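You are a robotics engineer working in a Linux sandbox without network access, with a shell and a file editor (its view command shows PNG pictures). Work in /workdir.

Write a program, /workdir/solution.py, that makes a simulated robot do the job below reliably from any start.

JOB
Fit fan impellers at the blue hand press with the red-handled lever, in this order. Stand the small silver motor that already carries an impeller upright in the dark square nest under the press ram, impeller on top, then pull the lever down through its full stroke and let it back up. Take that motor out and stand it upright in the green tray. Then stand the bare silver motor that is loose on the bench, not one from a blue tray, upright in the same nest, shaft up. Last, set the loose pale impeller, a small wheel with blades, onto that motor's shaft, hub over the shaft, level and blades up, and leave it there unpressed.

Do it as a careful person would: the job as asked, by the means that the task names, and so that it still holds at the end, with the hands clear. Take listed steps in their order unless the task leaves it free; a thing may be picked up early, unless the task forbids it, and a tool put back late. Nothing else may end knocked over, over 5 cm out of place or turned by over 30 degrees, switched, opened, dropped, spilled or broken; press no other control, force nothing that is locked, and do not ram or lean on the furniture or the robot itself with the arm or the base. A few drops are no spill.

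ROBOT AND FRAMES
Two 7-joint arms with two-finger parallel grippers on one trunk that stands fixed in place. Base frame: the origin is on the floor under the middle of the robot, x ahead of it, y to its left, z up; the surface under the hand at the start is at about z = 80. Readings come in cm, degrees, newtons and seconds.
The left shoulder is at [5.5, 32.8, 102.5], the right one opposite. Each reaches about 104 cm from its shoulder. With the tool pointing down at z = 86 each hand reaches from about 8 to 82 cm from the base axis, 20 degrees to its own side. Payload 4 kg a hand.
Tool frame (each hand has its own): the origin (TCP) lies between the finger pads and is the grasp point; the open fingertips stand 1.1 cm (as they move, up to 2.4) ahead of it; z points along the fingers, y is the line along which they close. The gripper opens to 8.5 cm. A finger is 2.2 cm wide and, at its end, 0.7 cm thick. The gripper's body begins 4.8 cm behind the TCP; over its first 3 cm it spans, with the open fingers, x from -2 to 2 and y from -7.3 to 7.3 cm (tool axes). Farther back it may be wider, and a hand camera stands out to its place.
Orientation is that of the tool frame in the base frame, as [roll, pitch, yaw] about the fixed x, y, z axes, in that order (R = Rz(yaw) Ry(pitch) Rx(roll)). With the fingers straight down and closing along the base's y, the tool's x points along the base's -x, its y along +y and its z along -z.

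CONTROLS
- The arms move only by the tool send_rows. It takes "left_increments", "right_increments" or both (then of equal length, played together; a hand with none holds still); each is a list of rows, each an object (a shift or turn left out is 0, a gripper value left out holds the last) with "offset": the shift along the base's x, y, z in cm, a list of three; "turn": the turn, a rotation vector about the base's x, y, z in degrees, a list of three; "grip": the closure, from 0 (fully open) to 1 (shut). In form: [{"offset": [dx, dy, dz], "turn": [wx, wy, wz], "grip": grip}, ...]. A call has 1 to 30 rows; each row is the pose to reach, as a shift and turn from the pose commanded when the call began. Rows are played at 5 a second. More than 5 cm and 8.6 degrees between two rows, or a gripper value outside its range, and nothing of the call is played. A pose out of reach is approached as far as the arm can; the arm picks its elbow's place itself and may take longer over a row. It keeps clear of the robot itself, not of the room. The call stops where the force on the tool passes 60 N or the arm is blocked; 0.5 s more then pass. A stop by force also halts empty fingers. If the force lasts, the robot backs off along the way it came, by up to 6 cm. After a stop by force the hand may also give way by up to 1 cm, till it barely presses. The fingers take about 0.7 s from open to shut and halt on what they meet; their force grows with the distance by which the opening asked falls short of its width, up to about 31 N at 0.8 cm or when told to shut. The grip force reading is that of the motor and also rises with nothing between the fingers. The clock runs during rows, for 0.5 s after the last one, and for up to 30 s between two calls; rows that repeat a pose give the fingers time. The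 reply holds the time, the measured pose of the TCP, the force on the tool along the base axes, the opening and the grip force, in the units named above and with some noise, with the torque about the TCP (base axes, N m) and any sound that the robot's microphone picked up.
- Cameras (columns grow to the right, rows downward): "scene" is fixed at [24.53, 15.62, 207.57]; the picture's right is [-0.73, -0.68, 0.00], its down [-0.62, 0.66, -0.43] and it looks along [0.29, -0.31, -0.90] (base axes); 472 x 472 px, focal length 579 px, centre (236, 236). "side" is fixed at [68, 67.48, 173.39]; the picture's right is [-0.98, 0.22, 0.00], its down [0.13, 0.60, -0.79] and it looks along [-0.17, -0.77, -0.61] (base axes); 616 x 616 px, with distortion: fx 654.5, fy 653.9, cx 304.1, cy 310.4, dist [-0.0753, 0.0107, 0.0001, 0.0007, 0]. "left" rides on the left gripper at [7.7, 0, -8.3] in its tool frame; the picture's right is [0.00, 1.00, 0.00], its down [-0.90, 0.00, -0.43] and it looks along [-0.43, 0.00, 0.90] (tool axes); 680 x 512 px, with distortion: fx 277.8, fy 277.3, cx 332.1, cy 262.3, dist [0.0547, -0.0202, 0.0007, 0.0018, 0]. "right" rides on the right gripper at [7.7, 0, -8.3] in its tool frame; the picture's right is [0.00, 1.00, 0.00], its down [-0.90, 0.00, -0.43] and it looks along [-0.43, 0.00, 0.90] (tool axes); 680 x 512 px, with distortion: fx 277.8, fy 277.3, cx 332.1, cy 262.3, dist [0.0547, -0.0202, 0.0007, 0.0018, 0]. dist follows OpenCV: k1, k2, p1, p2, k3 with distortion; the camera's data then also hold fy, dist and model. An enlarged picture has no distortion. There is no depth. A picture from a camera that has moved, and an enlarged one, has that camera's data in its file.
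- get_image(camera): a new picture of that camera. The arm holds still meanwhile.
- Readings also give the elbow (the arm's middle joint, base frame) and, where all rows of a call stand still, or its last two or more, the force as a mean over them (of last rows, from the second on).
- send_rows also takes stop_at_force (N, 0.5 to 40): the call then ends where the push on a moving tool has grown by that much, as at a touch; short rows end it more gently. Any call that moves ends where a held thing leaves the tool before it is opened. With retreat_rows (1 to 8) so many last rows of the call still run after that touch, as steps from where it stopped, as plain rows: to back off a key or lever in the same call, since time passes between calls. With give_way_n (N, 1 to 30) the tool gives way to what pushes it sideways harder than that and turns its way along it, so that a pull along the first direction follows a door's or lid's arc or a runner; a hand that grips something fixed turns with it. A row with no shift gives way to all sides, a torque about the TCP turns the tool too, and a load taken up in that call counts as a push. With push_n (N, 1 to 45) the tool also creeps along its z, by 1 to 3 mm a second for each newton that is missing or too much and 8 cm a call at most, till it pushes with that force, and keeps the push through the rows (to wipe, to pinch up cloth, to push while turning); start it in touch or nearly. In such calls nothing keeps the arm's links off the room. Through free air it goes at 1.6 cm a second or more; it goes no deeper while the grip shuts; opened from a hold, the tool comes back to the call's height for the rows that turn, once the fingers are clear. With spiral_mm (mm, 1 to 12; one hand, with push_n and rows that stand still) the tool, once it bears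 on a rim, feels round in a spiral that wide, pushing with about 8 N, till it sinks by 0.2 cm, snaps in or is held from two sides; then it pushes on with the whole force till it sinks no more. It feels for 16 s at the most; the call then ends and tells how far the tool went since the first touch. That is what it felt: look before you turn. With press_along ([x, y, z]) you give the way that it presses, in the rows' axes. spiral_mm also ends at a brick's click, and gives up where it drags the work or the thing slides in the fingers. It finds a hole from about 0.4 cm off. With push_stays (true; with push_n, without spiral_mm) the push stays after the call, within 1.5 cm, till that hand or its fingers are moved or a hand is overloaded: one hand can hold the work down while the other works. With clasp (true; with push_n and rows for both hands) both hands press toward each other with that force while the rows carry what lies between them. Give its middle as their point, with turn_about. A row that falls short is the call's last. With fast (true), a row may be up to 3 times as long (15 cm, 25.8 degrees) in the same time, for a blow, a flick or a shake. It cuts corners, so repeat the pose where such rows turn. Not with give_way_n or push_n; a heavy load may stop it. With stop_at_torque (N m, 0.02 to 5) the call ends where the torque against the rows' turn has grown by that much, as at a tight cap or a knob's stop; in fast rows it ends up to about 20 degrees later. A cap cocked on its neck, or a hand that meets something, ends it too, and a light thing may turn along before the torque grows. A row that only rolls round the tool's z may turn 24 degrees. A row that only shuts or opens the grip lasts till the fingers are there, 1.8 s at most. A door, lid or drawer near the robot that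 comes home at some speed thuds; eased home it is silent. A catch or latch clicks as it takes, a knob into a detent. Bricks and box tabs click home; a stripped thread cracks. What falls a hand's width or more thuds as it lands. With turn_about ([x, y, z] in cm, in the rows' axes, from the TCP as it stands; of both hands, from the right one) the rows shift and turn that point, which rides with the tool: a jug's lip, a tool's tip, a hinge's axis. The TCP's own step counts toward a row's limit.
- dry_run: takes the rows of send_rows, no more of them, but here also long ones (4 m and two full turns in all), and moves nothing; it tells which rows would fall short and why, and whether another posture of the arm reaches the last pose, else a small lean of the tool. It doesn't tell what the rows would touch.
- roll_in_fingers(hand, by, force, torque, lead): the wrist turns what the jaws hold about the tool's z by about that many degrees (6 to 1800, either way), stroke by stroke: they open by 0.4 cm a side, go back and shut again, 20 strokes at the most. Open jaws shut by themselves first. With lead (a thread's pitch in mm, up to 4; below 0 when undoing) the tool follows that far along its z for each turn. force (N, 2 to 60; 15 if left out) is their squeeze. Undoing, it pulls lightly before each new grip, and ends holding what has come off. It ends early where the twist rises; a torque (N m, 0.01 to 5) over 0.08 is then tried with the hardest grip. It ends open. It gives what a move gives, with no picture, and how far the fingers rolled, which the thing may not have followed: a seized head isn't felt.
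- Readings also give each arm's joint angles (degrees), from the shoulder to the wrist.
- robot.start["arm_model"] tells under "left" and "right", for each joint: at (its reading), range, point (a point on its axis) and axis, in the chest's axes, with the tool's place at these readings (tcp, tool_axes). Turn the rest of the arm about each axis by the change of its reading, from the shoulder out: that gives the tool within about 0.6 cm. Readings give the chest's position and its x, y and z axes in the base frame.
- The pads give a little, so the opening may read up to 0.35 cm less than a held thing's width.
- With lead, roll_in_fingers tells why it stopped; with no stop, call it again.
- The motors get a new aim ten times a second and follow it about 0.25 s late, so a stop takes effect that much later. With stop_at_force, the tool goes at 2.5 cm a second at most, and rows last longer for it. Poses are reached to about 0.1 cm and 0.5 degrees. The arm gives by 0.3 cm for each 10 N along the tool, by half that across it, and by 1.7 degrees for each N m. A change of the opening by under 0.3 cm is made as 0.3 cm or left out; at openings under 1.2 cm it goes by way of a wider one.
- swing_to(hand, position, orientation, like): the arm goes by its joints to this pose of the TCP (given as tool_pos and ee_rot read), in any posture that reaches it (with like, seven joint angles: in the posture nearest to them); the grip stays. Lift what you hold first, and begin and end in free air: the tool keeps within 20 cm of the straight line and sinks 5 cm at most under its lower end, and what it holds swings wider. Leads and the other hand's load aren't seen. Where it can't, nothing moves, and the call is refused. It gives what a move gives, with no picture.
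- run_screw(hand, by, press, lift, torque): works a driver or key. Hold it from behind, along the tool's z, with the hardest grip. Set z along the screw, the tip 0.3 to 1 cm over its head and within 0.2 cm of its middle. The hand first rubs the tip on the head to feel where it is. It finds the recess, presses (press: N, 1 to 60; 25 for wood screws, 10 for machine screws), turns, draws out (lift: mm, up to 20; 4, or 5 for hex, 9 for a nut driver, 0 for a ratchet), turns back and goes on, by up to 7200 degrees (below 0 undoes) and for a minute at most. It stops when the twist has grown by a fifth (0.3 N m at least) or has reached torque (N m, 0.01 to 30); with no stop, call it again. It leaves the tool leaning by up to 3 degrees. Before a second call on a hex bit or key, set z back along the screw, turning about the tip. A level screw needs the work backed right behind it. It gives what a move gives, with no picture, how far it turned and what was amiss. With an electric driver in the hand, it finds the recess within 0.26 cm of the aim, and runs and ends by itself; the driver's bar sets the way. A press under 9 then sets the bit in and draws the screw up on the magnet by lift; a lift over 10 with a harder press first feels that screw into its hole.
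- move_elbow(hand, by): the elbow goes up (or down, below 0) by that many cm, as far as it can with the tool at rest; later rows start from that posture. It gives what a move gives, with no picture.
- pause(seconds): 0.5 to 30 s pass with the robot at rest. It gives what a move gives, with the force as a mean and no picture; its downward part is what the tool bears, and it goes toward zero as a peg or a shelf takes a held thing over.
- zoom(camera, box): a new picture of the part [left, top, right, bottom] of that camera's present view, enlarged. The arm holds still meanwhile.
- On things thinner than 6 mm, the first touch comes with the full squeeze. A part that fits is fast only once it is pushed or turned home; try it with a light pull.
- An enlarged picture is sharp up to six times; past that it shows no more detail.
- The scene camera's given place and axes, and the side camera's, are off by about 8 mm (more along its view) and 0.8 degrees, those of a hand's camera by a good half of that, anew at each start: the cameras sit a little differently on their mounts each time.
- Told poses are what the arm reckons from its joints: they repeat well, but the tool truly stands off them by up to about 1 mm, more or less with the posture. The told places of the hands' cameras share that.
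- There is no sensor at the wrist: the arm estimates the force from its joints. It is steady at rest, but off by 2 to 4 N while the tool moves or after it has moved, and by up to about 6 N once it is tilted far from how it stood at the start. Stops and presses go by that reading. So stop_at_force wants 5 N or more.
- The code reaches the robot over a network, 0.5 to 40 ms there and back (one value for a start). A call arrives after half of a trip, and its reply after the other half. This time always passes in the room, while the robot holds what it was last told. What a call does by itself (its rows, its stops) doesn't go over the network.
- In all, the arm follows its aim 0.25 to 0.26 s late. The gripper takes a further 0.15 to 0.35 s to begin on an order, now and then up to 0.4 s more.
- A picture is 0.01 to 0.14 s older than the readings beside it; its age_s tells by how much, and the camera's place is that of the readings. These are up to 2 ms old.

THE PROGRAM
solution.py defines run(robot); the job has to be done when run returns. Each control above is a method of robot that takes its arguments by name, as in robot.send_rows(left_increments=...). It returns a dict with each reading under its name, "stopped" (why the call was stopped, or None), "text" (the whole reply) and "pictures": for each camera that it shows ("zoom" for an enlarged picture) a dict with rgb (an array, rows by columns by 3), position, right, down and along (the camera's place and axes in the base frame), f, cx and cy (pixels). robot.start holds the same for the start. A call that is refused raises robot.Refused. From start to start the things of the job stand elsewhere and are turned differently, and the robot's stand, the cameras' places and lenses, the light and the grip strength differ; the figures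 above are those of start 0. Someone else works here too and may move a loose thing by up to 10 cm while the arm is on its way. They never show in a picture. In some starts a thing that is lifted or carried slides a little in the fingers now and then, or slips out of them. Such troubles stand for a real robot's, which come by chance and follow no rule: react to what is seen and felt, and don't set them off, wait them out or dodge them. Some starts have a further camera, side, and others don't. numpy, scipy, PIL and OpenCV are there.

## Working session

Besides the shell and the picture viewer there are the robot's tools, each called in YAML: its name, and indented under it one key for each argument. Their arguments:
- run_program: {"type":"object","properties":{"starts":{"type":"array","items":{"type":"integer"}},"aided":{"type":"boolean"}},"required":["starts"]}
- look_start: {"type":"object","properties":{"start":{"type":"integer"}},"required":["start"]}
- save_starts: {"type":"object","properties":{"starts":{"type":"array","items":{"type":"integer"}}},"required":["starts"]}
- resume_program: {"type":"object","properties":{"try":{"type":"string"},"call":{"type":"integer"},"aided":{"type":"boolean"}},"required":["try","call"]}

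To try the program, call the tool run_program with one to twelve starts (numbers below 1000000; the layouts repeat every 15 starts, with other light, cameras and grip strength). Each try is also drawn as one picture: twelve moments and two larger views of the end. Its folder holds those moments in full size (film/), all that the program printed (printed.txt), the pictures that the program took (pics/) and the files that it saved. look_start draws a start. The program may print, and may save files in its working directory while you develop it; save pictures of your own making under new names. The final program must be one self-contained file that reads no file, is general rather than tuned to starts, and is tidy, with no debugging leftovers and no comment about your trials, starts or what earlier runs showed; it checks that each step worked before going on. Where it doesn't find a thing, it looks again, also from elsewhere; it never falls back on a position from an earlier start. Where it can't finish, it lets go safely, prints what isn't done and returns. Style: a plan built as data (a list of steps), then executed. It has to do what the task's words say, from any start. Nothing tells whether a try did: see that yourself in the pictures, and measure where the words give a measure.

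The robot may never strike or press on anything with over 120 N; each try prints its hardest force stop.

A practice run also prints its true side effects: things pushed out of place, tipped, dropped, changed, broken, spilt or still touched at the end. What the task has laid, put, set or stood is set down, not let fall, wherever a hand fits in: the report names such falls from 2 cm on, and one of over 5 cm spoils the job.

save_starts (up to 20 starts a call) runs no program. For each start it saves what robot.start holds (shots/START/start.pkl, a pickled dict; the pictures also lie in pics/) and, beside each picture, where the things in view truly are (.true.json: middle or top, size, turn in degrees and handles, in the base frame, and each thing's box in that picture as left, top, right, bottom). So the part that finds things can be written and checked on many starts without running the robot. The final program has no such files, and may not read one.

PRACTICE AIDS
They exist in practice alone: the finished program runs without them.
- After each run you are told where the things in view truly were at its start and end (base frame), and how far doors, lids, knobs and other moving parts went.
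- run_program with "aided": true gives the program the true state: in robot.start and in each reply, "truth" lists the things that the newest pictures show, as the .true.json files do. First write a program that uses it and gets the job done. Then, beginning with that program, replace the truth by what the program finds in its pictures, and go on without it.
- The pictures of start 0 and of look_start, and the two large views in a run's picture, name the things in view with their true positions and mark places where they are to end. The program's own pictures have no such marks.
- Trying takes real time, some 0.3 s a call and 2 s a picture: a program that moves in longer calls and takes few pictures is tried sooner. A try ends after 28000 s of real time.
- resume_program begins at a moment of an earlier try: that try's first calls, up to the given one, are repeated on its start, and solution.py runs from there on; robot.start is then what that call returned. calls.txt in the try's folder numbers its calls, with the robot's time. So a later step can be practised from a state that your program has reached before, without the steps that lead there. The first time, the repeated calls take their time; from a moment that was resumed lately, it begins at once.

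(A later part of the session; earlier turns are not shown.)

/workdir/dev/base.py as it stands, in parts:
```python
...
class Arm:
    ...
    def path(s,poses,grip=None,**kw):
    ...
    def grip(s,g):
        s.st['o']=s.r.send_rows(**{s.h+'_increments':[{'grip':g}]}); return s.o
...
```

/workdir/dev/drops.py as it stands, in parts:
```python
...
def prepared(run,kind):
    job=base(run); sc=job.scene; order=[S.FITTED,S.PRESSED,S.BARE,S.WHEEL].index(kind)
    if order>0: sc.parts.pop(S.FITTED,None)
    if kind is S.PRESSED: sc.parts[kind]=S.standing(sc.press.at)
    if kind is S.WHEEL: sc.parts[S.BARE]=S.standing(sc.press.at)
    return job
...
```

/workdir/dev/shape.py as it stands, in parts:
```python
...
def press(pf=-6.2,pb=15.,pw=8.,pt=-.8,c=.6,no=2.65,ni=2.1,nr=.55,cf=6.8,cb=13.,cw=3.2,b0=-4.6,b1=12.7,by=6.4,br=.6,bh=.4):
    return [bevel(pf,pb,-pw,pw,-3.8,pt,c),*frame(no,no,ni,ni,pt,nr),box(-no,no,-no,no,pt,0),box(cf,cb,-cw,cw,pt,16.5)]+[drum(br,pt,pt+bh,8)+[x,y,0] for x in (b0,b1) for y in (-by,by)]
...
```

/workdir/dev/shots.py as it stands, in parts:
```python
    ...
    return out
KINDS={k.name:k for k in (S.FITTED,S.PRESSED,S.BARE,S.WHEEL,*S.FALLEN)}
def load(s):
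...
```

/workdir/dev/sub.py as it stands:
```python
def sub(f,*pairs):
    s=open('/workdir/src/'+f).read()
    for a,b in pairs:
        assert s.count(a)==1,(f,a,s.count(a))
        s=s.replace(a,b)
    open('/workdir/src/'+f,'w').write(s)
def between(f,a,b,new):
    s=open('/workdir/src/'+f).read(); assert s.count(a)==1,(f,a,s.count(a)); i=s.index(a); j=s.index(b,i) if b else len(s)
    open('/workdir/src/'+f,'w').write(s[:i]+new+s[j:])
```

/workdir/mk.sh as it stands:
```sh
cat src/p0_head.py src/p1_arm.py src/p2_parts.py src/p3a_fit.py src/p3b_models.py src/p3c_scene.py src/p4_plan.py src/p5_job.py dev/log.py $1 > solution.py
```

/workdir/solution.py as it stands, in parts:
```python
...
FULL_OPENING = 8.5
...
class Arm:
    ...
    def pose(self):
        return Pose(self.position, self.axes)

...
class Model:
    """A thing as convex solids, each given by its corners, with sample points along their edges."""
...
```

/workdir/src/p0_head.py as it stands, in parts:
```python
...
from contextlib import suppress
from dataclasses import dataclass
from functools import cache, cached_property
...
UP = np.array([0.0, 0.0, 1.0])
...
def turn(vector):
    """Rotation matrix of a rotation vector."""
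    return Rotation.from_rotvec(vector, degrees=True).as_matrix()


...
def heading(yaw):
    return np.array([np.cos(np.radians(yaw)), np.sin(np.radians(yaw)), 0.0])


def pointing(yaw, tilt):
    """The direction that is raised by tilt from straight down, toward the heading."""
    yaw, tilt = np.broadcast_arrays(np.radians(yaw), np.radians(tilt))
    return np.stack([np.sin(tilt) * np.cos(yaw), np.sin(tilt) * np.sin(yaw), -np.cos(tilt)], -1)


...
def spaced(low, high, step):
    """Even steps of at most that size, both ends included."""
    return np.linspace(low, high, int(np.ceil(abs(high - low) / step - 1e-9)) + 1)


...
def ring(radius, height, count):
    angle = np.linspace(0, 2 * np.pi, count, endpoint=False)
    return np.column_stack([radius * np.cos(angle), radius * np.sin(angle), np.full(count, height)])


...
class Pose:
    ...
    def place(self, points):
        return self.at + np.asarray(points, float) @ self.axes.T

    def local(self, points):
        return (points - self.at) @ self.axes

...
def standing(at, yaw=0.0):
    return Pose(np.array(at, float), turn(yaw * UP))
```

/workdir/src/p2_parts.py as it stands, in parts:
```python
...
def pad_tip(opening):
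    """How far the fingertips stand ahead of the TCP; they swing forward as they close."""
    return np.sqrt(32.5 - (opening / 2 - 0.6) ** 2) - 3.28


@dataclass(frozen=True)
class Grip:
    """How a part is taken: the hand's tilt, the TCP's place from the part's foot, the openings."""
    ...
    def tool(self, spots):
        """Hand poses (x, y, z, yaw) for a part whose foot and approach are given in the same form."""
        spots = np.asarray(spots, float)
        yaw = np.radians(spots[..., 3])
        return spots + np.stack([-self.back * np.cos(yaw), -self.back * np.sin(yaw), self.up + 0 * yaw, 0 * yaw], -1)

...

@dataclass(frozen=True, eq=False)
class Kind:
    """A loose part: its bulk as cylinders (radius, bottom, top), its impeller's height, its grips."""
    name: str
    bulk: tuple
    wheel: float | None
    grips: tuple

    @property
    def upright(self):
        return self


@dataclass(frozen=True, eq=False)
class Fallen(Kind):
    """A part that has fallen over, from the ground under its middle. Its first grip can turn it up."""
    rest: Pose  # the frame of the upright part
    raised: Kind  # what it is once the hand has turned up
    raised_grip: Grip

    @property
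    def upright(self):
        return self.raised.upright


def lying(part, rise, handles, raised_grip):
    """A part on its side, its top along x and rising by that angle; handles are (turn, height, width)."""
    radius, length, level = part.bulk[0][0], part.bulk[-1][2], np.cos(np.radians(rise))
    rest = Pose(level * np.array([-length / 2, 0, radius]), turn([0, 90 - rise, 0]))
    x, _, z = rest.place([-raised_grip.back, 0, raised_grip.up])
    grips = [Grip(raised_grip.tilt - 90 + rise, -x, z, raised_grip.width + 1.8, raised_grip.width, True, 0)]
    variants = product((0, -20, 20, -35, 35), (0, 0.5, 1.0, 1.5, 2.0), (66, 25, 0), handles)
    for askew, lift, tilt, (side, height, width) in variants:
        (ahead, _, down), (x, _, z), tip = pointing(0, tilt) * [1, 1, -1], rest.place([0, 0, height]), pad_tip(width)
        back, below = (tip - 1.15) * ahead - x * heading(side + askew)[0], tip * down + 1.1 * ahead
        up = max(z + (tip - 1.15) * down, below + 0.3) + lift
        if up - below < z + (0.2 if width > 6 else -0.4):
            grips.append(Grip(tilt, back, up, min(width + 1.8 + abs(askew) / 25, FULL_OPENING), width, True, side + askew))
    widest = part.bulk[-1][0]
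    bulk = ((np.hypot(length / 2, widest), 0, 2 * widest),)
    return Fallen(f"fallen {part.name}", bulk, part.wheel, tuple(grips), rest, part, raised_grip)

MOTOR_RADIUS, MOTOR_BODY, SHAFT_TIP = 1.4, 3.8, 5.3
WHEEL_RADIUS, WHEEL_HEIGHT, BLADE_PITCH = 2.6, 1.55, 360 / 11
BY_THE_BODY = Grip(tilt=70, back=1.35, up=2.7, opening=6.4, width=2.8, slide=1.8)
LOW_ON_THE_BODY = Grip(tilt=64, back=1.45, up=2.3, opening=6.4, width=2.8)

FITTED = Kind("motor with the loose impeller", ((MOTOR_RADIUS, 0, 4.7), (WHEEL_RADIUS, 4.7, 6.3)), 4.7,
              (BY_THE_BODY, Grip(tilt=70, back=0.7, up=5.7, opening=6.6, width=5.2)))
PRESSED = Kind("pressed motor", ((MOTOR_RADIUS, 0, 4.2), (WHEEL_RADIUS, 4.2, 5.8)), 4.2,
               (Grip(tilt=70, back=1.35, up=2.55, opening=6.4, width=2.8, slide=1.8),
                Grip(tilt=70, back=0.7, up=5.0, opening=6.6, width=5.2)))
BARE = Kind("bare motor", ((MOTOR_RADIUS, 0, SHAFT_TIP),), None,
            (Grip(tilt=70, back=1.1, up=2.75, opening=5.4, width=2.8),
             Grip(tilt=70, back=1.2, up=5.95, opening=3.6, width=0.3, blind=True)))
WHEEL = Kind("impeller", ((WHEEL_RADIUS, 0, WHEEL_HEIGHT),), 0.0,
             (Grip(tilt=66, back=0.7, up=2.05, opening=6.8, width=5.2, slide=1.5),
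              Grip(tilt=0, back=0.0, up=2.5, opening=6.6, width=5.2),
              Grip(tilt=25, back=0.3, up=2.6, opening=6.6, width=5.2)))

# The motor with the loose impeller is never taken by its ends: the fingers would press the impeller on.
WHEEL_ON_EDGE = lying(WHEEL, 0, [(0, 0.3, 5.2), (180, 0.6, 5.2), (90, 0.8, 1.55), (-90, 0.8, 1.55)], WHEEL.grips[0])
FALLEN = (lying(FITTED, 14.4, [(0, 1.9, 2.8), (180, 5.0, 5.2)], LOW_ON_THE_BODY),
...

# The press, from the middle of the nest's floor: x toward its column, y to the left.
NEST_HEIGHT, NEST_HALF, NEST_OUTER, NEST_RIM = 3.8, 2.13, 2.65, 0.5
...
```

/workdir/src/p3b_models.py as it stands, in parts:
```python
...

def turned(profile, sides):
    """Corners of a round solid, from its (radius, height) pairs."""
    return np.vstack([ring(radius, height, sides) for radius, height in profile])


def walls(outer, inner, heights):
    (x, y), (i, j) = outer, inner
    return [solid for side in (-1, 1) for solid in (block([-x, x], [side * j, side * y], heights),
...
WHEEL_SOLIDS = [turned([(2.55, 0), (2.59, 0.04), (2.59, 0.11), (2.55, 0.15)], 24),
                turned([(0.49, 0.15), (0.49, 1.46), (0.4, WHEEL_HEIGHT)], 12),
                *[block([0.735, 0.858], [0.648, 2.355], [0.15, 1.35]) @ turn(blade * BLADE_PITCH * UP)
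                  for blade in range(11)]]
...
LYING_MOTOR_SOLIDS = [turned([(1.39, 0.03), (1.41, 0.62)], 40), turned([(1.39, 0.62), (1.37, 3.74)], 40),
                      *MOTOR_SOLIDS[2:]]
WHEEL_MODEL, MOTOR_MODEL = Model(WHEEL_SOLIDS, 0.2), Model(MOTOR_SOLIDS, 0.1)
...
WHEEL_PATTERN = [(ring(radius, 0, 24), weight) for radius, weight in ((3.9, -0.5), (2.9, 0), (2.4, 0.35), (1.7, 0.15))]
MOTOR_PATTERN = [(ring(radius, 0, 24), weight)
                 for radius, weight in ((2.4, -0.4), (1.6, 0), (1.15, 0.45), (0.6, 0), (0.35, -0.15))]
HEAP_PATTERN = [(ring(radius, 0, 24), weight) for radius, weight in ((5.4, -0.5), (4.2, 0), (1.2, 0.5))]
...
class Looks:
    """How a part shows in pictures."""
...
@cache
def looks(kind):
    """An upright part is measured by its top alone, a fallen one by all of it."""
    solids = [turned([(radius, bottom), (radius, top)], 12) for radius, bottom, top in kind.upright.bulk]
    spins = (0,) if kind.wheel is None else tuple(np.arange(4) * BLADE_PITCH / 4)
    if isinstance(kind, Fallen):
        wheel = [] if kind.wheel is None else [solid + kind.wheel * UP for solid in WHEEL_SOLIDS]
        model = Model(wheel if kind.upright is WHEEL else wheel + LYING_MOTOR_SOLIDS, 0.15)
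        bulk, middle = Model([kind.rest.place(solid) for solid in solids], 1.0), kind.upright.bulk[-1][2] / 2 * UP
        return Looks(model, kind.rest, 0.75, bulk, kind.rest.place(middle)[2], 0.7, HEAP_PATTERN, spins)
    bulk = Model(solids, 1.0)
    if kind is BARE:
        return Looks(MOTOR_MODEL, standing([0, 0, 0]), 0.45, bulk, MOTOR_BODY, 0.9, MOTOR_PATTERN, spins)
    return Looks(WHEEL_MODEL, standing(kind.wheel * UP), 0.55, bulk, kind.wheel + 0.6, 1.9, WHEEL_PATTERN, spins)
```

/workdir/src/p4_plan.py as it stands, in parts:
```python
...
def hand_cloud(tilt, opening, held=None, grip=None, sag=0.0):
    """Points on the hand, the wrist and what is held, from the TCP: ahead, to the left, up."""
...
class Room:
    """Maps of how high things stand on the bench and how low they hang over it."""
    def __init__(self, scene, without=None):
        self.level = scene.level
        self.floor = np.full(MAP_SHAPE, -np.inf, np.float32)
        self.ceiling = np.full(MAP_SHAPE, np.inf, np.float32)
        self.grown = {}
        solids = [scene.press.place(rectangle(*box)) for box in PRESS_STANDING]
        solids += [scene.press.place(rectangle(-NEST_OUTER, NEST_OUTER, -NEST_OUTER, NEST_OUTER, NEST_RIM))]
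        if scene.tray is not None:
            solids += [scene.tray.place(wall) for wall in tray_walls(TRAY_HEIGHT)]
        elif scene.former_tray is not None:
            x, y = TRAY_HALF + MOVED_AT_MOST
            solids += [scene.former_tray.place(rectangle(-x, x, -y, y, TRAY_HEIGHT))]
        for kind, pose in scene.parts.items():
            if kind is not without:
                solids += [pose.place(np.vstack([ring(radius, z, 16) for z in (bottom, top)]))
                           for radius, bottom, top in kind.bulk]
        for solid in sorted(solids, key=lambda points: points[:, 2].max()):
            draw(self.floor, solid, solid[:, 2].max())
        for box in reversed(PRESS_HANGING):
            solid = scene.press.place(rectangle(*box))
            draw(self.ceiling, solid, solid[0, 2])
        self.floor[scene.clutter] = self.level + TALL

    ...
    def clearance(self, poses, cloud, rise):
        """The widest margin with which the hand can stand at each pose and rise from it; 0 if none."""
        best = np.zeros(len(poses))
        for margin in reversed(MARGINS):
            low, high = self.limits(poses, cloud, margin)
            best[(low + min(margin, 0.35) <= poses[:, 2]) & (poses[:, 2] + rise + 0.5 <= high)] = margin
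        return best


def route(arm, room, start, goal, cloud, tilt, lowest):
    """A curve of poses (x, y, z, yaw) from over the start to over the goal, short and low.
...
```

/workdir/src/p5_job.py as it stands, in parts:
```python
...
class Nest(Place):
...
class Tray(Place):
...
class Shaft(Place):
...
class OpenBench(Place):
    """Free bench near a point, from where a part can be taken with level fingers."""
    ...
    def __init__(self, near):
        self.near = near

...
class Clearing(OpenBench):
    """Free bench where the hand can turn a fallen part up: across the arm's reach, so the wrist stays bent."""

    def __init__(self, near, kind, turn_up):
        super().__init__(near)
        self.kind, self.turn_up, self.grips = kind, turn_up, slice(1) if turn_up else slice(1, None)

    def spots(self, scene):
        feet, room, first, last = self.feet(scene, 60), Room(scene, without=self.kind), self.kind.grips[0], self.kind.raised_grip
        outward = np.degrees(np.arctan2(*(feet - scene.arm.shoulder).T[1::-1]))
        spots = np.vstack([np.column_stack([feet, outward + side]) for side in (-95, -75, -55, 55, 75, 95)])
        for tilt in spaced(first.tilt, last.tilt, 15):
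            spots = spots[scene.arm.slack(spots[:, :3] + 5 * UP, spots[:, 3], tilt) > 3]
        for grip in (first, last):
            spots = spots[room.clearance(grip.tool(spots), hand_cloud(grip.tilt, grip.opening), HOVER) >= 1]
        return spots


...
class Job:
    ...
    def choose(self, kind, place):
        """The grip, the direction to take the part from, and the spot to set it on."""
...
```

```bash
cd /workdir && for r in 021 022 023 024 025 026 027 028 029 030 031 032 033 034 035; do n=$(ls -d runs/${r}_* 2>/dev/null | wc -l); echo "== $r ($n)"; grep -H "left the" runs/${r}_*/printed.txt 2>/dev/null | sed 's/printed.txt:Trouble while trying to//' | cut -c1-150; done; cat dev/fallen_all.py; cat runs/035_start101/log.txt | cut -c1-120 | sed -n 1,200p | grep -n "DONE\|gone\|TAKEN"
```

```text
== 021 (1)
== 022 (1)
== 023 (3)
== 024 (6)
runs/024_start4/ stand that motor in the green tray: the arm was stopped: stopped in row 28 (left hand): the held thing left the tool; the commanded p
runs/024_start7/ set the loose impeller on its shaft: the arm was stopped: stopped in row 21 (left hand): the held thing left the tool; the commanded 
runs/024_start7/ set the loose impeller on its shaft: the arm was stopped: stopped in row 8 (left hand): the held thing left the tool; the commanded p
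== 025 (12)
runs/025_start45/ set the loose impeller on its shaft: the arm was stopped: stopped in row 19 (left hand): the held thing left the tool; the commanded
runs/025_start46/ stand that motor in the green tray: the arm was stopped: stopped in row 18 (left hand): the held thing left the tool; the commanded 
runs/025_start49/ stand the bare motor in the nest: the arm was stopped: stopped in row 24 (left hand): the held thing left the tool; the commanded po
runs/025_start49/ set the loose impeller on its shaft: the arm was stopped: stopped in row 12 (left hand): the held thing left the tool; the commanded
runs/025_start55/ stand that motor in the green tray: the arm was stopped: stopped in row 29 (left hand): the held thing left the tool; the commanded 
runs/025_start58/ stand that motor in the green tray: the arm was stopped: stopped in row 7 (left hand): the held thing left the tool; the commanded p
== 026 (2)
runs/026_start63/ stand that motor in the green tray: the arm was stopped: stopped in row 11 (left hand): the held thing left the tool; the commanded 
== 027 (10)
runs/027_start72/ stand that motor in the green tray: the arm was stopped: stopped in row 8 (left hand): the held thing left the tool; the commanded p
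runs/027_start73/ stand the bare motor in the nest: the arm was stopped: stopped in row 12 (left hand): the held thing left the tool; the commanded po
== 028 (6)
runs/028_start75/ stand that motor in the green tray: the arm was stopped: stopped in row 14 (left hand): the held thing left the tool; the commanded 
runs/028_start77/ stand that motor in the green tray: the arm was stopped: stopped in row 7 (left hand): the held thing left the tool; the commanded p
== 029 (5)
runs/029_start85/ stand that motor in the green tray: the arm was stopped: stopped in row 8 (left hand): the held thing left the tool; the commanded p
== 030 (12)
runs/030_start90/ stand the bare motor in the nest: the arm was stopped: stopped in row 11 (left hand): the held thing left the tool; the commanded po
runs/030_start92/ stand that motor in the green tray: the arm was stopped: stopped in row 25 (left hand): the held thing left the tool; the commanded 
runs/030_start92/ stand that motor in the green tray: the arm was stopped: stopped in row 10 (left hand): the held thing left the tool; the commanded 
runs/030_start93/ stand that motor in the green tray: the arm was stopped: stopped in row 15 (left hand): the held thing left the tool; the commanded 
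runs/030_start93/ stand that motor in the green tray: the arm was stopped: stopped in row 5 (left hand): the held thing left the tool; the commanded p
runs/030_start93/ stand that motor in the green tray: the arm was stopped: stopped in row 7 (left hand): the held thing left the tool; the commanded p
runs/030_start95/ set the loose impeller on its shaft: the arm was stopped: stopped in row 17 (left hand): the held thing left the tool; the commanded
== 031 (2)
== 032 (6)
runs/032_start93/ set the loose impeller on its shaft: the arm was stopped: stopped in row 15 (left hand): the held thing left the tool; the commanded
== 033 (6)
runs/033_start78/ set the loose impeller on its shaft: the arm was stopped: stopped in row 9 (left hand): the held thing left the tool; the commanded 
== 034 (6)
runs/034_start75/ stand the motor that carries an impeller in the nest: the arm was stopped: stopped in row 8 (left hand): the held thing left the too
== 035 (12)
runs/035_start109/ stand the bare motor in the nest: the arm was stopped: stopped in row 25 (left hand): the held thing left the tool; the commanded p
import sys,re,time,glob; sys.path.insert(0,'/workdir/dev')
from shots import *
from multiprocessing import Pool
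def cases(runs):
    for r in runs:
        run=r.split('/')[-1]; ss=shots(run); last=None
        for l in open(r+'/log.txt'):
            m=re.match(r'(\d+) (no fit )?((?:fallen|overturned) [a-z ]+?) ([\d.]+ )?\[(.*)\]',l)
            if m:
                c=[s for s in ss if s['args'] and len(s['args'])>1 and s['args'][1]==7.0 and abs(s['time']-int(m[1]))<0.51]
                if c: yield run,int(m[1]),m[3],m[4],c[0]
def one(c):
    run,t,name,old,s=c; kind=KINDS[name]; pic,sc,d=load(s); at=s['args'][0]-S.looks(kind).height*S.UP
    pose,r=sc.measure_fallen(kind,S.standing(at)); cov=r**.5*S.looks(kind).good
    im=d['rgb'][...,::-1].copy(); look=S.looks(kind)
    for u,v in pic.project(look.model.visible(pose.carry(look.seat),pic,[])[0]): cv2.circle(im,(int(u),int(v)),1,(0,0,255),-1)
    return cov,f"{run[-2:]} {t} {cov:.2f}",old,cv2.resize(label(im,f"{run[-2:]} {t} {name[7]} {cov:.2f}"),(256,256))
if __name__=='__main__':
    cs=list(cases(sorted(sum((glob.glob(f'/workdir/runs/{p}*') for p in sys.argv[1:]),[])))); print(len(cs))
    res=sorted(Pool(2).map(one,cs),key=lambda r:r[0])
    print('old nofit',[round(r[0],2) for r in res if not r[2]]); print('old fit',[round(r[0],2) for r in res if r[2]])
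    tiles([r[3] for r in res if r[0]>0.58][:32],8,190)
13:32 DONE look over the bench
17:60 TAKEN motor with the loose impeller 70 2.70 2.73
25:80 DONE stand the motor that carries an impeller in the nest
35:125 DONE pull the lever through its stroke and let it back up
38:134 TAKEN pressed motor 70 2.55 2.73
48:156 DONE stand that motor in the green tray
62:224 TAKEN bare motor 70 2.75 2.69
70:243 DONE stand the bare motor in the nest
74:257 TAKEN impeller 66 2.05 5.17
86:288 DONE set the loose impeller on its shaft
87:290 DONE take the hand away
```

```bash
cd /workdir && cp -r src src_v35 && cp solution.py solution_v35.py && grep -n "bulk\|FALLEN\|Fallen\|\.raised\|\.rest\b\|HOVER" src/*.py | cut -c1-170; cat dev/room_dbg.py | head -30
```

```text
src/p2_parts.py:33:    """A loose part: its bulk as cylinders (radius, bottom, top), its impeller's height, its grips."""
src/p2_parts.py:35:    bulk: tuple
src/p2_parts.py:45:class Fallen(Kind):
src/p2_parts.py:53:        return self.raised.upright
src/p2_parts.py:58:    radius, length, level = part.bulk[0][0], part.bulk[-1][2], np.cos(np.radians(rise))
src/p2_parts.py:69:    widest = part.bulk[-1][0]
src/p2_parts.py:70:    bulk = ((np.hypot(length / 2, widest), 0, 2 * widest),)
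src/p2_parts.py:71:    return Fallen(f"fallen {part.name}", bulk, part.wheel, tuple(grips), rest, part, raised_grip)
src/p2_parts.py:94:FALLEN = (lying(FITTED, 14.4, [(0, 1.9, 2.8), (180, 5.0, 5.2)], LOW_ON_THE_BODY),
src/p2_parts.py:98:          Fallen("overturned impeller", WHEEL.bulk, 0.0, (Grip(-24, -0.4, 2.45, 6.8, 5.2, True), *WHEEL.grips),
src/p3b_models.py:73:    bulk: Model  # what it hides
src/p3b_models.py:86:    solids = [turned([(radius, bottom), (radius, top)], 12) for radius, bottom, top in kind.upright.bulk]
src/p3b_models.py:88:    if isinstance(kind, Fallen):
src/p3b_models.py:91:        bulk, middle = Model([kind.rest.place(solid) for solid in solids], 1.0), kind.upright.bulk[-1][2] / 2 * UP
src/p3b_models.py:92:        return Looks(model, kind.rest, 0.75, bulk, kind.rest.place(middle)[2], 0.7, HEAP_PATTERN, spins)
src/p3b_models.py:93:    bulk = Model(solids, 1.0)
src/p3b_models.py:95:        return Looks(MOTOR_MODEL, standing([0, 0, 0]), 0.45, bulk, MOTOR_BODY, 0.9, MOTOR_PATTERN, spins)
src/p3b_models.py:96:    return Looks(WHEEL_MODEL, standing(kind.wheel * UP), 0.55, bulk, kind.wheel + 0.6, 1.9, WHEEL_PATTERN, spins)
src/p3c_scene.py:72:        known += [(looks(kind).bulk, pose) for kind, pose in [*self.parts.items(), *held] if kind is not without]
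src/p3c_scene.py:138:        heights[np.maximum(np.abs(x), np.abs(y)) < NEST_HALF] = self.press.at[2] + NEST_RIM * (kind.bulk[0][0] > NEST_HALF)
src/p3c_scene.py:194:        middle, (x, y, _) = pose.place(kind.upright.bulk[-1][2] / 2 * UP), pose.axes[:, 2]
src/p3c_scene.py:205:        if abs(above) > (0.4 if isinstance(kind, Fallen) else 0.8) or pose.lean > 5:
src/p3c_scene.py:213:        known = [(looks(each).bulk, pose) for each, pose in self.parts.items() if (each, kind) != (BARE, WHEEL)]
src/p3c_scene.py:227:        forms = [kind.upright] + [each for each in FALLEN if each.upright is kind.upright and self.bench is not None]
src/p3c_scene.py:230:            pose, rating = (self.measure_fallen if isinstance(form, Fallen) else self.measure)(form, guess)
src/p3c_scene.py:231:            if rating > best[0] and -1.5 < self.above_ground(form, pose) < 1.5 + isinstance(form, Fallen):
src/p4_plan.py:27:        body = [ring(radius, z, 12) for radius, bottom, top in held.bulk for z in (bottom - sag, top)]
src/p4_plan.py:50:                           for radius, bottom, top in kind.bulk]
src/p5_job.py:3:HOVER = 6.8  # how far over a grip the hand waits and looks
src/p5_job.py:19:        return tool + [0, 0, HOVER, 0]
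src/p5_job.py:33:        return BY_THE_BODY.tool(np.r_[scene.press.at + HOVER * UP, scene.press.yaw])
src/p5_job.py:109:        feet, room, first, last = self.feet(scene, 60), Room(scene, without=self.kind), self.kind.grips[0], self.kind.raised_grip
src/p5_job.py:115:            spots = spots[room.clearance(grip.tool(spots), hand_cloud(grip.tilt, grip.opening), HOVER) >= 1]
src/p5_job.py:271:                 + self.rate(room, grip, grip.tool(spots), 1.0 if place.standoff else HOVER))
src/p5_job.py:288:            costs = self.rate(room, grip, takes, HOVER)
src/p5_job.py:304:            self.travel(grip.tool(np.r_[parts[kind].at + HOVER * UP, yaw]), grip.tilt, grip.opening)
src/p5_job.py:321:        self.arm.follow([(position + (HOVER - 1) * UP, axes)], 1.0)
src/p5_job.py:322:        if self.arm.send([(position + height * UP, axes) for height in spaced(HOVER - 1.4, 0, 0.45)], stop_at_force=9):
src/p5_job.py:341:        if self.scene.load.grip.blind or isinstance(kind, Fallen):
src/p5_job.py:373:            low = 0.5 + kind.bulk[0][0] * np.sin(np.radians(held.lean))
src/p5_job.py:403:        kind, held = self.scene.load.kind, self.scene.load.pose.carry(self.scene.load.kind.rest)
src/p5_job.py:404:        points = held.place(np.vstack([ring(radius, z, 16) for radius, *heights in kind.upright.bulk for z in heights]))
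src/p5_job.py:405:        grip, start, waypoints = kind.raised_grip, self.arm.position, []
src/p5_job.py:412:        self.scene.load = Load(kind.raised, grip, Pose(goal, axes).relative(standing(spot[:3], spot[3])))
src/p5_job.py:422:        if isinstance(kind, Fallen) and grip is kind.grips[0]:
src/p5_job.py:424:            kind, grip = kind.raised, kind.raised_grip
import sys,pickle,glob; sys.path.insert(0,'/workdir/dev')
from shots import *
st=pickle.load(open(sorted(glob.glob('/workdir/shots/*/start.pkl'))[0],'rb'))
class R: start=st
arm=S.Arm(R,'left')
def scene_at(run,t_survey):
    ss=shots(run); full=[s for s in ss if not s['args'] and t_survey[0]<=s['time']<=t_survey[1]]
    pic,sc,d=load(ss[-1]); 
    after=[s for s in ss if s['time']>t_survey[1]]
    _,sc2,_=load(after[0] if after else ss[-1])
    sc2.map_bench([load(s)[0] for s in full]); sc.bench,sc.clutter=sc2.bench,sc2.clutter
    return sc,len(full)
def roompic(sc):
    room=S.Room(sc); im=np.zeros(S.MAP_SHAPE+(3,),np.uint8); im[sc.bench]=(0,80,0)
    f=np.where(np.isfinite(room.floor),np.clip((room.floor-80)*12+60,0,255),0); im[...,2]=f; im[np.isfinite(room.ceiling),0]=200
    return im[::-1,::-1]
if __name__=='__main__':
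    a,n=scene_at('027_start72',(170,192)); b,m=scene_at('027_start73',(0,45)); print(n,m,b.press.at,b.press.yaw,{k.name:v.at for k,v in b.parts.items()})
    cv2.imwrite('/workdir/v/t.png',np.hstack([roompic(a),roompic(b)]))
    room=S.Room(b); here=np.array([[77.59,18.02,93.29,-8.12]])
    for m in S.MARGINS: print(m,room.limits(here,S.hand_cloud(66,6.8),m))
    print(arm.slack(here[:,:3],-8,66))
```

```bash
cd /workdir && cat dev/sub.py && cat > /tmp/e1.py <<'EOF'
import sys; sys.path.insert(0,'/workdir/dev')
from sub import *
between('p2_parts.py','@dataclass(frozen=True, eq=False)\nclass Kind:','MOTOR_RADIUS, MOTOR_BODY','''@dataclass(frozen=True, eq=False)
class Kind:
    """A loose part as it stands upright."""
    name: str
    bulk: tuple  # cylinders: radius, bottom, top
    wheel: float | None  # the height of its impeller
    repose: float  # the angle by which its axis rises when it lies on level ground
    grips: tuple
    fallen, rise, rest = False, 90, standing([0, 0, 0])

    @property
    def upright(self):
        return self

    @property
    def middle(self):
        return self.bulk[-1][2] / 2 * UP

    @cached_property
    def solids(self):
        return [turned([(radius, bottom), (radius, top)], 16) for radius, bottom, top in self.bulk]


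@dataclass(frozen=True)
class Fallen:
    """A part that has fallen over, from the ground under its middle; its top points along x and rises by an angle."""
    upright: Kind
    rise: float
    fallen = True

    @property
    def name(self):
        return f"fallen {self.upright.name}"

    @cached_property
    def rest(self):
        """The frame of the upright part."""
        axes = turn([0, 90 - self.rise, 0])
        lowest = (np.vstack(self.upright.solids) @ axes[2]).min()
        return Pose(np.array([-axes[0] @ self.upright.middle, 0, -lowest]), axes)

    @cached_property
    def solids(self):
        return [self.rest.place(solid) for solid in self.upright.solids]

    @property
    def raised(self):
        """What it is, and how it is held, once the hand has turned it up; an overturned impeller takes two turns."""
        if self.upright is not WHEEL:
            return self.upright, LOW_ON_THE_BODY
        return (WHEEL, WHEEL.grips[0]) if self.rise > -45 else (Fallen(WHEEL, 0), ON_EDGE)

    def handles(self, side, tilt):
        """Where a hand with this heading and tilt can pinch it: the height, the width and the angle off square.

        The motor with the loose impeller is never taken by its ends: the fingers would press the impeller on.
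        """
        part, (along, across, _) = self.upright, heading(side)
        skew = np.degrees(np.arcsin(abs(across) * np.cos(np.radians(self.rise))))
        tilt_to_axis = tilt + (90 - self.rise) * along
        if skew < 46 and (part is BARE or part is not WHEEL and tilt_to_axis >= LOW_ON_THE_BODY.tilt):
            yield MOTOR_BODY / 2, 2 * MOTOR_RADIUS, skew
        if skew < 46 and (part is WHEEL or part is not BARE and tilt_to_axis < 130):
            yield part.wheel + 0.45, 2 * WHEEL_RADIUS, skew
        if skew > 54 and part is not FITTED:
            yield part.middle[2], 2 * part.middle[2] + 0.3, 90 - skew

    @cached_property
    def grips(self):
        """The grip with which the hand can turn it up, then those that only serve to move it, best first."""
        form, last = self.raised
        x, _, z = self.rest.place(form.rest.local([-last.back, 0, last.up]))
        first = Grip(last.tilt - form.rise + self.rise, -x, z, last.width + 1.8, last.width, True, 0)
        if self.rise == -90:
            return replace(first, turn=None), *WHEEL.grips
        rated = []
        for side, tilt, lift in product(spaced(-180, 165, 15), (66, 25, 0, 78), spaced(0, 2, 0.5)):
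            for height, width, skew in self.handles(side, tilt):
                (ahead, _, down), tip = pointing(0, tilt) * [1, 1, -1], pad_tip(width)
                handle, below = self.rest.place([0, 0, height]), tip * down + 1.1 * ahead
                back = (tip - 1.15) * ahead - handle @ heading(side)
                up = max(handle[2] + (tip - 1.15) * down, below + 0.3) + lift
                opening = min(width + 1.8 + skew / 25, FULL_OPENING)
                if up - below < handle[2] + (0.2 if width > 6 else -0.4):
                    rated.append((skew + 10 * lift, Grip(tilt, back, up, opening, width, True, side)))
        return first, *(grip for _, grip in sorted(rated, key=lambda each: each[0]))


''')
sub('p2_parts.py',
 ('(WHEEL_RADIUS, 4.7, 6.3)), 4.7,','(WHEEL_RADIUS, 4.7, 6.3)), 4.7, 14,'),
 ('(WHEEL_RADIUS, 4.2, 5.8)), 4.2,','(WHEEL_RADIUS, 4.2, 5.8)), 4.2, 16,'),
 ('SHAFT_TIP),), None,','SHAFT_TIP),), None, 0,'),
 ('WHEEL_HEIGHT),), 0.0,','WHEEL_HEIGHT),), 0.0, 0,'),
 ('LOW_ON_THE_BODY = Grip(tilt=64, back=1.45, up=2.3, opening=6.4, width=2.8)\n','LOW_ON_THE_BODY = Grip(tilt=64, back=1.45, up=2.3, opening=6.4, width=2.8)\nON_EDGE = Grip(tilt=66, back=1.7, up=3.0, opening=6.8, width=5.2, blind=True, turn=0)\n'))
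between('p2_parts.py','# The motor with the loose impeller is never taken by its ends: the fingers would press the impeller on.\nWHEEL_ON','# The press, from','')
sub('p3b_models.py',('''def turned(profile, sides):
    """Corners of a round solid, from its (radius, height) pairs."""
    return np.vstack([ring(radius, height, sides) for radius, height in profile])


''',''))
sub('p0_head.py',('''@dataclass
class Pose:''','''def turned(profile, sides):
    """Corners of a round solid, from its (radius, height) pairs."""
    return np.vstack([ring(radius, height, sides) for radius, height in profile])


@dataclass
class Pose:'''),('import dataclass','import dataclass, replace'))
between('p3b_models.py','@cache\ndef looks',None,'''@cache
def whole_model(part):
    wheel = [] if part is BARE else [solid + part.wheel * UP for solid in WHEEL_SOLIDS]
    return Model(wheel if part is WHEEL else wheel + LYING_MOTOR_SOLIDS, 0.15)


@cache
def looks(kind):
    """An upright part is measured by its top alone, a fallen one by all of it."""
    part, bulk = kind.upright, Model(kind.solids, 1.0)
    spins = (0,) if part is BARE else tuple(np.arange(4) * BLADE_PITCH / 4)
    if kind.fallen:
        return Looks(whole_model(part), kind.rest, 0.75, bulk, kind.rest.place(part.middle)[2], 0.7, HEAP_PATTERN, spins)
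    if kind is BARE:
        return Looks(MOTOR_MODEL, kind.rest, 0.45, bulk, MOTOR_BODY, 0.9, MOTOR_PATTERN, spins)
    return Looks(WHEEL_MODEL, standing(kind.wheel * UP), 0.55, bulk, kind.wheel + 0.6, 1.9, WHEEL_PATTERN, spins)
''')
sub('p4_plan.py',('''        body = [ring(radius, z, 12) for radius, bottom, top in held.bulk for z in (bottom - sag, top)]
        points = np.vstack([points, np.vstack(body) + [grip.back, 0, -grip.up]])
''','''        body = np.vstack(held.solids) @ turn((grip.turn or 0) * UP) + [grip.back, 0, -grip.up]
        points = np.vstack([points, body, body - sag * UP])
'''),('''            if kind is not without:
                solids += [pose.place(np.vstack([ring(radius, z, 16) for z in (bottom, top)]))
                           for radius, bottom, top in kind.bulk]
''','''            if kind != without:
                solids += [pose.place(solid) for solid in kind.solids]
'''),('''poses[:, 2] + rise + 0.5 <= high)] = margin
        return best
''','''poses[:, 2] + rise + 0.5 <= high)] = margin
        return best * (poses[:, 2] + cloud[:, 2].min() > self.level + 0.1)
'''))
sub('p3c_scene.py',('NEST_RIM * (kind.bulk[0][0] > NEST_HALF)','NEST_RIM * (kind.fallen or kind is WHEEL)'))
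between('p5_job.py','    def __init__(self, near, kind, turn_up):','        outward =','''    def __init__(self, near, kind, turn_up):
        super().__init__(near)
        self.kind, self.grips = kind, slice(1) if turn_up else slice(1, None)
        self.form = kind if turn_up else Fallen(kind.upright, kind.upright.repose)

    def spots(self, scene):
        feet, room = self.feet(scene, 60), Room(scene, without=self.kind)
        first, last = self.form.grips[0], self.form.raised[1]
''')
EOF
python /tmp/e1.py && sh mk.sh && python -c "
import solution as S
for k in (S.FITTED,S.PRESSED,S.BARE,S.WHEEL):
    for r in (k.repose,50,-90):
        f=S.Fallen(k,r); print(k.name,r,len(f.grips),f.grips[0], f.rest.at.round(2))
    for g in k.grips: print('   ',g.up+S.hand_cloud(g.tilt,g.opening)[:,2].min())
"
```

```text
def sub(f,*pairs):
    s=open('/workdir/src/'+f).read()
    for a,b in pairs:
        assert s.count(a)==1,(f,a,s.count(a))
        s=s.replace(a,b)
    open('/workdir/src/'+f,'w').write(s)
def between(f,a,b,new):
    s=open('/workdir/src/'+f).read(); assert s.count(a)==1,(f,a,s.count(a)); i=s.index(a); j=s.index(b,i) if b else len(s)
    open('/workdir/src/'+f,'w').write(s[:i]+new+s[j:])
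motor with the loose impeller 14 178 Grip(tilt=-12, back=np.float64(1.1755381159541154), up=np.float64(3.349085141978583), opening=4.6, width=2.8, blind=True, turn=0, slide=2.3) [-3.06  0.    1.39]
motor with the loose impeller 50 313 Grip(tilt=24, back=np.float64(1.6571339107560767), up=np.float64(3.5938469067802865), opening=4.6, width=2.8, blind=True, turn=0, slide=2.3) [-2.02  0.    0.9 ]
motor with the loose impeller -90 4 Grip(tilt=-116, back=np.float64(-1.4499999999999997), up=np.float64(4.0), opening=4.6, width=2.8, blind=True, turn=None, slide=2.3) [-0.   0.   6.3]
    0.5328310660242801
    3.53283106602428
pressed motor 16 328 Grip(tilt=-10, back=np.float64(0.9764311834976402), up=np.float64(3.3735617518033063), opening=4.6, width=2.8, blind=True, turn=0, slide=2.3) [-2.79  0.    1.35]
pressed motor 50 313 Grip(tilt=24, back=np.float64(1.4964370083344418), up=np.float64(3.5938469067802865), opening=4.6, width=2.8, blind=True, turn=0, slide=2.3) [-1.86  0.    0.9 ]
pressed motor -90 4 Grip(tilt=-116, back=np.float64(-1.4499999999999997), up=np.float64(3.5), opening=4.6, width=2.8, blind=True, turn=None, slide=2.3) [-0.   0.   5.8]
    0.38283106602427974
    2.83283106602428
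bare motor 0 193 Grip(tilt=-26, back=np.float64(0.35000000000000053), up=np.float64(2.8500000000000005), opening=4.6, width=2.8, blind=True, turn=0, slide=2.3) [-2.65  0.    1.4 ]
bare motor 50 241 Grip(tilt=24, back=np.float64(1.3357401059128071), up=np.float64(3.5938469067802865), opening=4.6, width=2.8, blind=True, turn=0, slide=2.3) [-1.7  0.   0.9]
bare motor -90 4 Grip(tilt=-116, back=np.float64(-1.45), up=np.float64(3.0), opening=4.6, width=2.8, blind=True, turn=None, slide=2.3) [-0.   0.   5.3]
    0.5828310660242799
    3.78283106602428
impeller 0 241 Grip(tilt=-24, back=np.float64(-1.275), up=np.float64(3.3000000000000007), opening=7.0, width=5.2, blind=True, turn=0, slide=2.3) [-0.78  0.    2.6 ]
impeller 50 241 Grip(tilt=26, back=np.float64(-0.2833230921670529), up=np.float64(3.691590220359485), opening=7.0, width=5.2, blind=True, turn=0, slide=2.3) [-0.5   0.    1.67]
impeller -90 4 Grip(tilt=-24, back=np.float64(-0.3999999999999999), up=np.float64(2.475), opening=7.0, width=5.2, blind=True, turn=None, slide=2.3) [-0.    0.    1.55]
    0.35934201636733976
    0.7589999999999999
    0.5572380548544231
```

```bash
cd /workdir && sed -i 's/,\*S.FALLEN)}/)}\nKINDS.update({"fallen "+k.name:S.Fallen(k,k.repose) for k in list(KINDS.values())}); KINDS["overturned impeller"]=S.Fallen(S.WHEEL,-90)/' dev/shots.py && cat > dev/odd.py <<'EOF'
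import sys; sys.path.insert(0,'/workdir/dev')
from drops import *
from collections import Counter
def classify(kind,p):
    low=p.place(np.vstack(kind.solids))[:,2].min(); rise=90-p.lean
    if p.lean<10: return kind,p,('upright' if low<82 else 'high upright')
    rise=kind.repose if abs(rise-kind.repose)<5 else -90 if rise<-80 else 5*round(rise/5)
    f=S.Fallen(kind,rise); a=p.axes[:,2]; at=p.place(kind.middle)-f.rest.place(kind.middle)[2]*S.UP
    return f,S.standing(at,np.degrees(np.arctan2(a[1],a[0]))),('high fallen' if low>82 else 'lying' if rise in(kind.repose,-90) else 'leaning')
def one(d):
    run,name,at,R_=d; kind=KINDS[name]; job=prepared(run,kind); sc=job.scene; sc.parts.pop(kind)
    form,pose,tag=classify(kind,S.Pose(at,R_)); sc.parts[form]=pose; t=time.time()
    if form is kind: place={S.PRESSED:S.Tray(),S.WHEEL:S.Shaft()}.get(kind,S.Nest()); goals=[place,S.OpenBench(pose.at)]
    else: goals=[S.Clearing(pose.at,form,True),S.Clearing(pose.at,form,False)]
    res=None
    for n,goal in enumerate(goals):
        try:
            g,y,s=job.choose(form,goal)
            hover=g.tool(np.r_[pose.at+S.HOVER*S.UP,y])
            cloud=S.hand_cloud(g.tilt,g.opening)
            ok=S.route(job.arm,S.Room(sc),S.HOME,hover,cloud,g.tilt,max(90,min(102,hover[2]))) is not None
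            res=(n,round(g.tilt),g.turn,round(g.width,1)) if ok else 'noglide'; break
        except S.NoWay: pass
    return name,tag,res,run[-2:],sc.press.local(pose.at).round(1),round(pose.yaw),form.rise,round(time.time()-t,1)
if __name__=='__main__':
    ds=pickle.load(open('/workdir/dev/drops.pkl','rb')); tags=[classify(KINDS[d[1]],S.Pose(*d[2:]))[2] for d in ds]
    print(Counter(zip((d[1][:8] for d in ds),tags)))
    want=sys.argv[1].split(','); sel=[d for d,t in zip(ds,tags) if t in want][::int(sys.argv[2])]
    res=Pool(2).map(one,sel,chunksize=1); pickle.dump(res,open('/workdir/v/odd.pkl','wb'))
    for key in sorted({r[:2] for r in res}):
        rs=[r for r in res if r[:2]==key]; bad=[r for r in rs if not isinstance(r[2],tuple)]
        print(key,len(rs)-len(bad),'/',len(rs),'max t',max(r[-1] for r in rs),Counter(r[2][:2] for r in rs if isinstance(r[2],tuple)).most_common(5))
        print('    ',' | '.join(f'{r[2] or ""} {r[3]} {r[4]} y{r[5]} r{r[6]}' for r in bad[:12]))
EOF
time python dev/odd.py "high upright,high fallen,leaning" 1
```

```text
Counter({('impeller', 'upright'): 217, ('pressed ', 'lying'): 160, ('motor wi', 'lying'): 131, ('bare mot', 'upright'): 117, ('pressed ', 'upright'): 108, ('bare mot', 'lying'): 105, ('motor wi', 'upright'): 82, ('motor wi', 'high fallen'): 49, ('bare mot', 'high fallen'): 34, ('impeller', 'leaning'): 27, ('motor wi', 'high upright'): 20, ('impeller', 'high fallen'): 19, ('motor wi', 'leaning'): 18, ('pressed ', 'high upright'): 16, ('bare mot', 'high upright'): 14, ('pressed ', 'high fallen'): 11, ('impeller', 'lying'): 10, ('bare mot', 'leaning'): 10, ('impeller', 'high upright'): 7, ('pressed ', 'leaning'): 5})
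('bare motor', 'high fallen') 23 / 34 max t 0.9 [((1, 66), 23)]
      66 [ 1.4 -0.4 -0. ] y0 r10 |  66 [ 4.9  2.8 -0.8] y-51 r0 |  66 [ 1.6 -1.5 -0. ] y-10 r10 |  67 [2.  0.7 0.1] y7 r10 |  71 [ 1.6 -1.8  0. ] y-34 r10 |  71 [2.1 0.6 0.1] y12 r10 |  73 [ 1.6  1.4 -0. ] y8 r10 |  75 [ 1.5 -1.3 -0. ] y-6 r10 |  76 [2.1 1.5 0.1] y18 r10 |  89 [ 1.4 -1.4 -0. ] y-38 r10 |  89 [ 1.4 -1.5 -0.1] y-43 r10
('bare motor', 'high upright') 14 / 14 max t 0.3 [((0, 70), 14)]
     
('bare motor', 'leaning') 10 / 10 max t 0.3 [((1, 66), 10)]
     
('impeller', 'high fallen') 18 / 19 max t 0.6 [((1, 66), 18)]
      89 [-5.4  0.8 -1.3] y-180 r75
('impeller', 'high upright') 7 / 7 max t 0.2 [((0, 66), 7)]
     
('impeller', 'leaning') 27 / 27 max t 0.3 [((1, 66), 27)]
     
('motor with the loose impeller', 'high fallen') 35 / 49 max t 1.0 [((1, 66), 35)]
      64 [ 2.5  1.8 -0.1] y15 r14 |  66 [ 1.8 -4.  -0.8] y-50 r0 |  66 [ 3.2  0.6 -0.7] y11 r0 |  67 [ 3.4 -0.3 -0.7] y3 r0 |  70 [ 2.1  1.8 -0.2] y17 r14 |  70 [ 2.2  0.4 -0.2] y-1 r14 |  71 [ 2.6 -1.7 -0.1] y-13 r14 |  73 [ 2.1  1.4 -0.2] y8 r14 |  75 [ 2.1 -1.6 -0.2] y-10 r14 |  75 [ 2.   1.7 -0.2] y16 r14 |  75 [ 2.1  0.6 -0.2] y-1 r14 |  76 [ 2.4 -2.  -0.1] y-25 r14
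('motor with the loose impeller', 'high upright') 20 / 20 max t 0.2 [((0, 70), 20)]
     
('motor with the loose impeller', 'leaning') 17 / 18 max t 0.5 [((1, 66), 9), ((0, 24), 3), ((0, -26), 3), ((0, 19), 1), ((0, -46), 1)]
     noglide 77 [-8.4  1.3 -4.1] y179 r-25
('pressed motor', 'high fallen') 4 / 11 max t 4.6 [((1, 66), 2), ((1, 78), 1), ((1, 25), 1)]
      64 [ 1.6 -1.5 -0.5] y-30 r10 |  67 [ 1.6  0.6 -0.5] y1 r10 |  68 [ 1.8 -1.7 -0.5] y-19 r10 | noglide 69 [ 2.  -0.3 -0.4] y-1 r10 |  70 [ 1.5  1.6 -0.5] y18 r10 |  72 [ 2.5 -1.9 -0.1] y-22 r16 |  89 [ 5.6  4.6 -0.8] y75 r16
('pressed motor', 'high upright') 16 / 16 max t 0.4 [((0, 70), 16)]
     
('pressed motor', 'leaning') 5 / 5 max t 0.5 [((1, 66), 4), ((0, 4), 1)]
     
real	0m45.518s
user	1m22.840s
sys	0m5.059s
```

```bash
cd /workdir && for h in 5.2 4.2; do sed "s/^HOVER = 6.8/HOVER = $h/" solution.py > /tmp/s.py; cp solution.py /tmp/keep.py; cp /tmp/s.py solution.py; echo HOVER $h; python dev/odd.py "high fallen" 1 | tail -n +2 | cut -c1-600; cp /tmp/keep.py solution.py; done
```

```text
HOVER 5.2
('bare motor', 'high fallen') 27 / 34 max t 1.1 [((1, 66), 27)]
      66 [ 4.9  2.8 -0.8] y-51 r0 |  67 [2.  0.7 0.1] y7 r10 |  71 [ 1.6 -1.8  0. ] y-34 r10 |  71 [2.1 0.6 0.1] y12 r10 |  73 [ 1.6  1.4 -0. ] y8 r10 |  76 [2.1 1.5 0.1] y18 r10 |  89 [ 1.4 -1.4 -0. ] y-38 r10
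('impeller', 'high fallen') 18 / 19 max t 0.5 [((1, 66), 18)]
      89 [-5.4  0.8 -1.3] y-180 r75
('motor with the loose impeller', 'high fallen') 39 / 49 max t 0.9 [((1, 66), 39)]
      64 [ 2.5  1.8 -0.1] y15 r14 |  66 [ 1.8 -4.  -0.8] y-50 r0 |  66 [ 3.2  0.6 -0.7] y11 r0 |  67 [ 3.4 -0.3 -0.7] y3 r0 |  70 [ 2.1  1.8 -0.2] y17 r14 |  70 [ 2.2  0.4 -0.2] y-1 r14 |  71 [ 2.6 -1.7 -0.1] y-13 r14 |  73 [ 2.1  1.4 -0.2] y8 r14 |  75 [ 2.1 -1.6 -0.2] y-10 r14 |  76 [ 2.4 -2.  -0.1] y-25 r14
('pressed motor', 'high fallen') 10 / 11 max t 12.7 [((1, 66), 6), ((1, 78), 3), ((1, 25), 1)]
      89 [ 5.6  4.6 -0.8] y75 r16
HOVER 4.2
('bare motor', 'high fallen') 27 / 34 max t 1.2 [((1, 66), 27)]
      66 [ 4.9  2.8 -0.8] y-51 r0 |  67 [2.  0.7 0.1] y7 r10 |  71 [ 1.6 -1.8  0. ] y-34 r10 |  71 [2.1 0.6 0.1] y12 r10 |  73 [ 1.6  1.4 -0. ] y8 r10 |  76 [2.1 1.5 0.1] y18 r10 |  89 [ 1.4 -1.4 -0. ] y-38 r10
('impeller', 'high fallen') 18 / 19 max t 0.6 [((1, 66), 18)]
      89 [-5.4  0.8 -1.3] y-180 r75
('motor with the loose impeller', 'high fallen') 39 / 49 max t 0.9 [((1, 66), 39)]
      64 [ 2.5  1.8 -0.1] y15 r14 |  66 [ 1.8 -4.  -0.8] y-50 r0 |  66 [ 3.2  0.6 -0.7] y11 r0 |  67 [ 3.4 -0.3 -0.7] y3 r0 |  70 [ 2.1  1.8 -0.2] y17 r14 |  70 [ 2.2  0.4 -0.2] y-1 r14 |  71 [ 2.6 -1.7 -0.1] y-13 r14 |  73 [ 2.1  1.4 -0.2] y8 r14 |  75 [ 2.1 -1.6 -0.2] y-10 r14 |  76 [ 2.4 -2.  -0.1] y-25 r14
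('pressed motor', 'high fallen') 10 / 11 max t 12.4 [((1, 66), 6), ((1, 78), 3), ((1, 25), 1)]
      89 [ 5.6  4.6 -0.8] y75 r16
```

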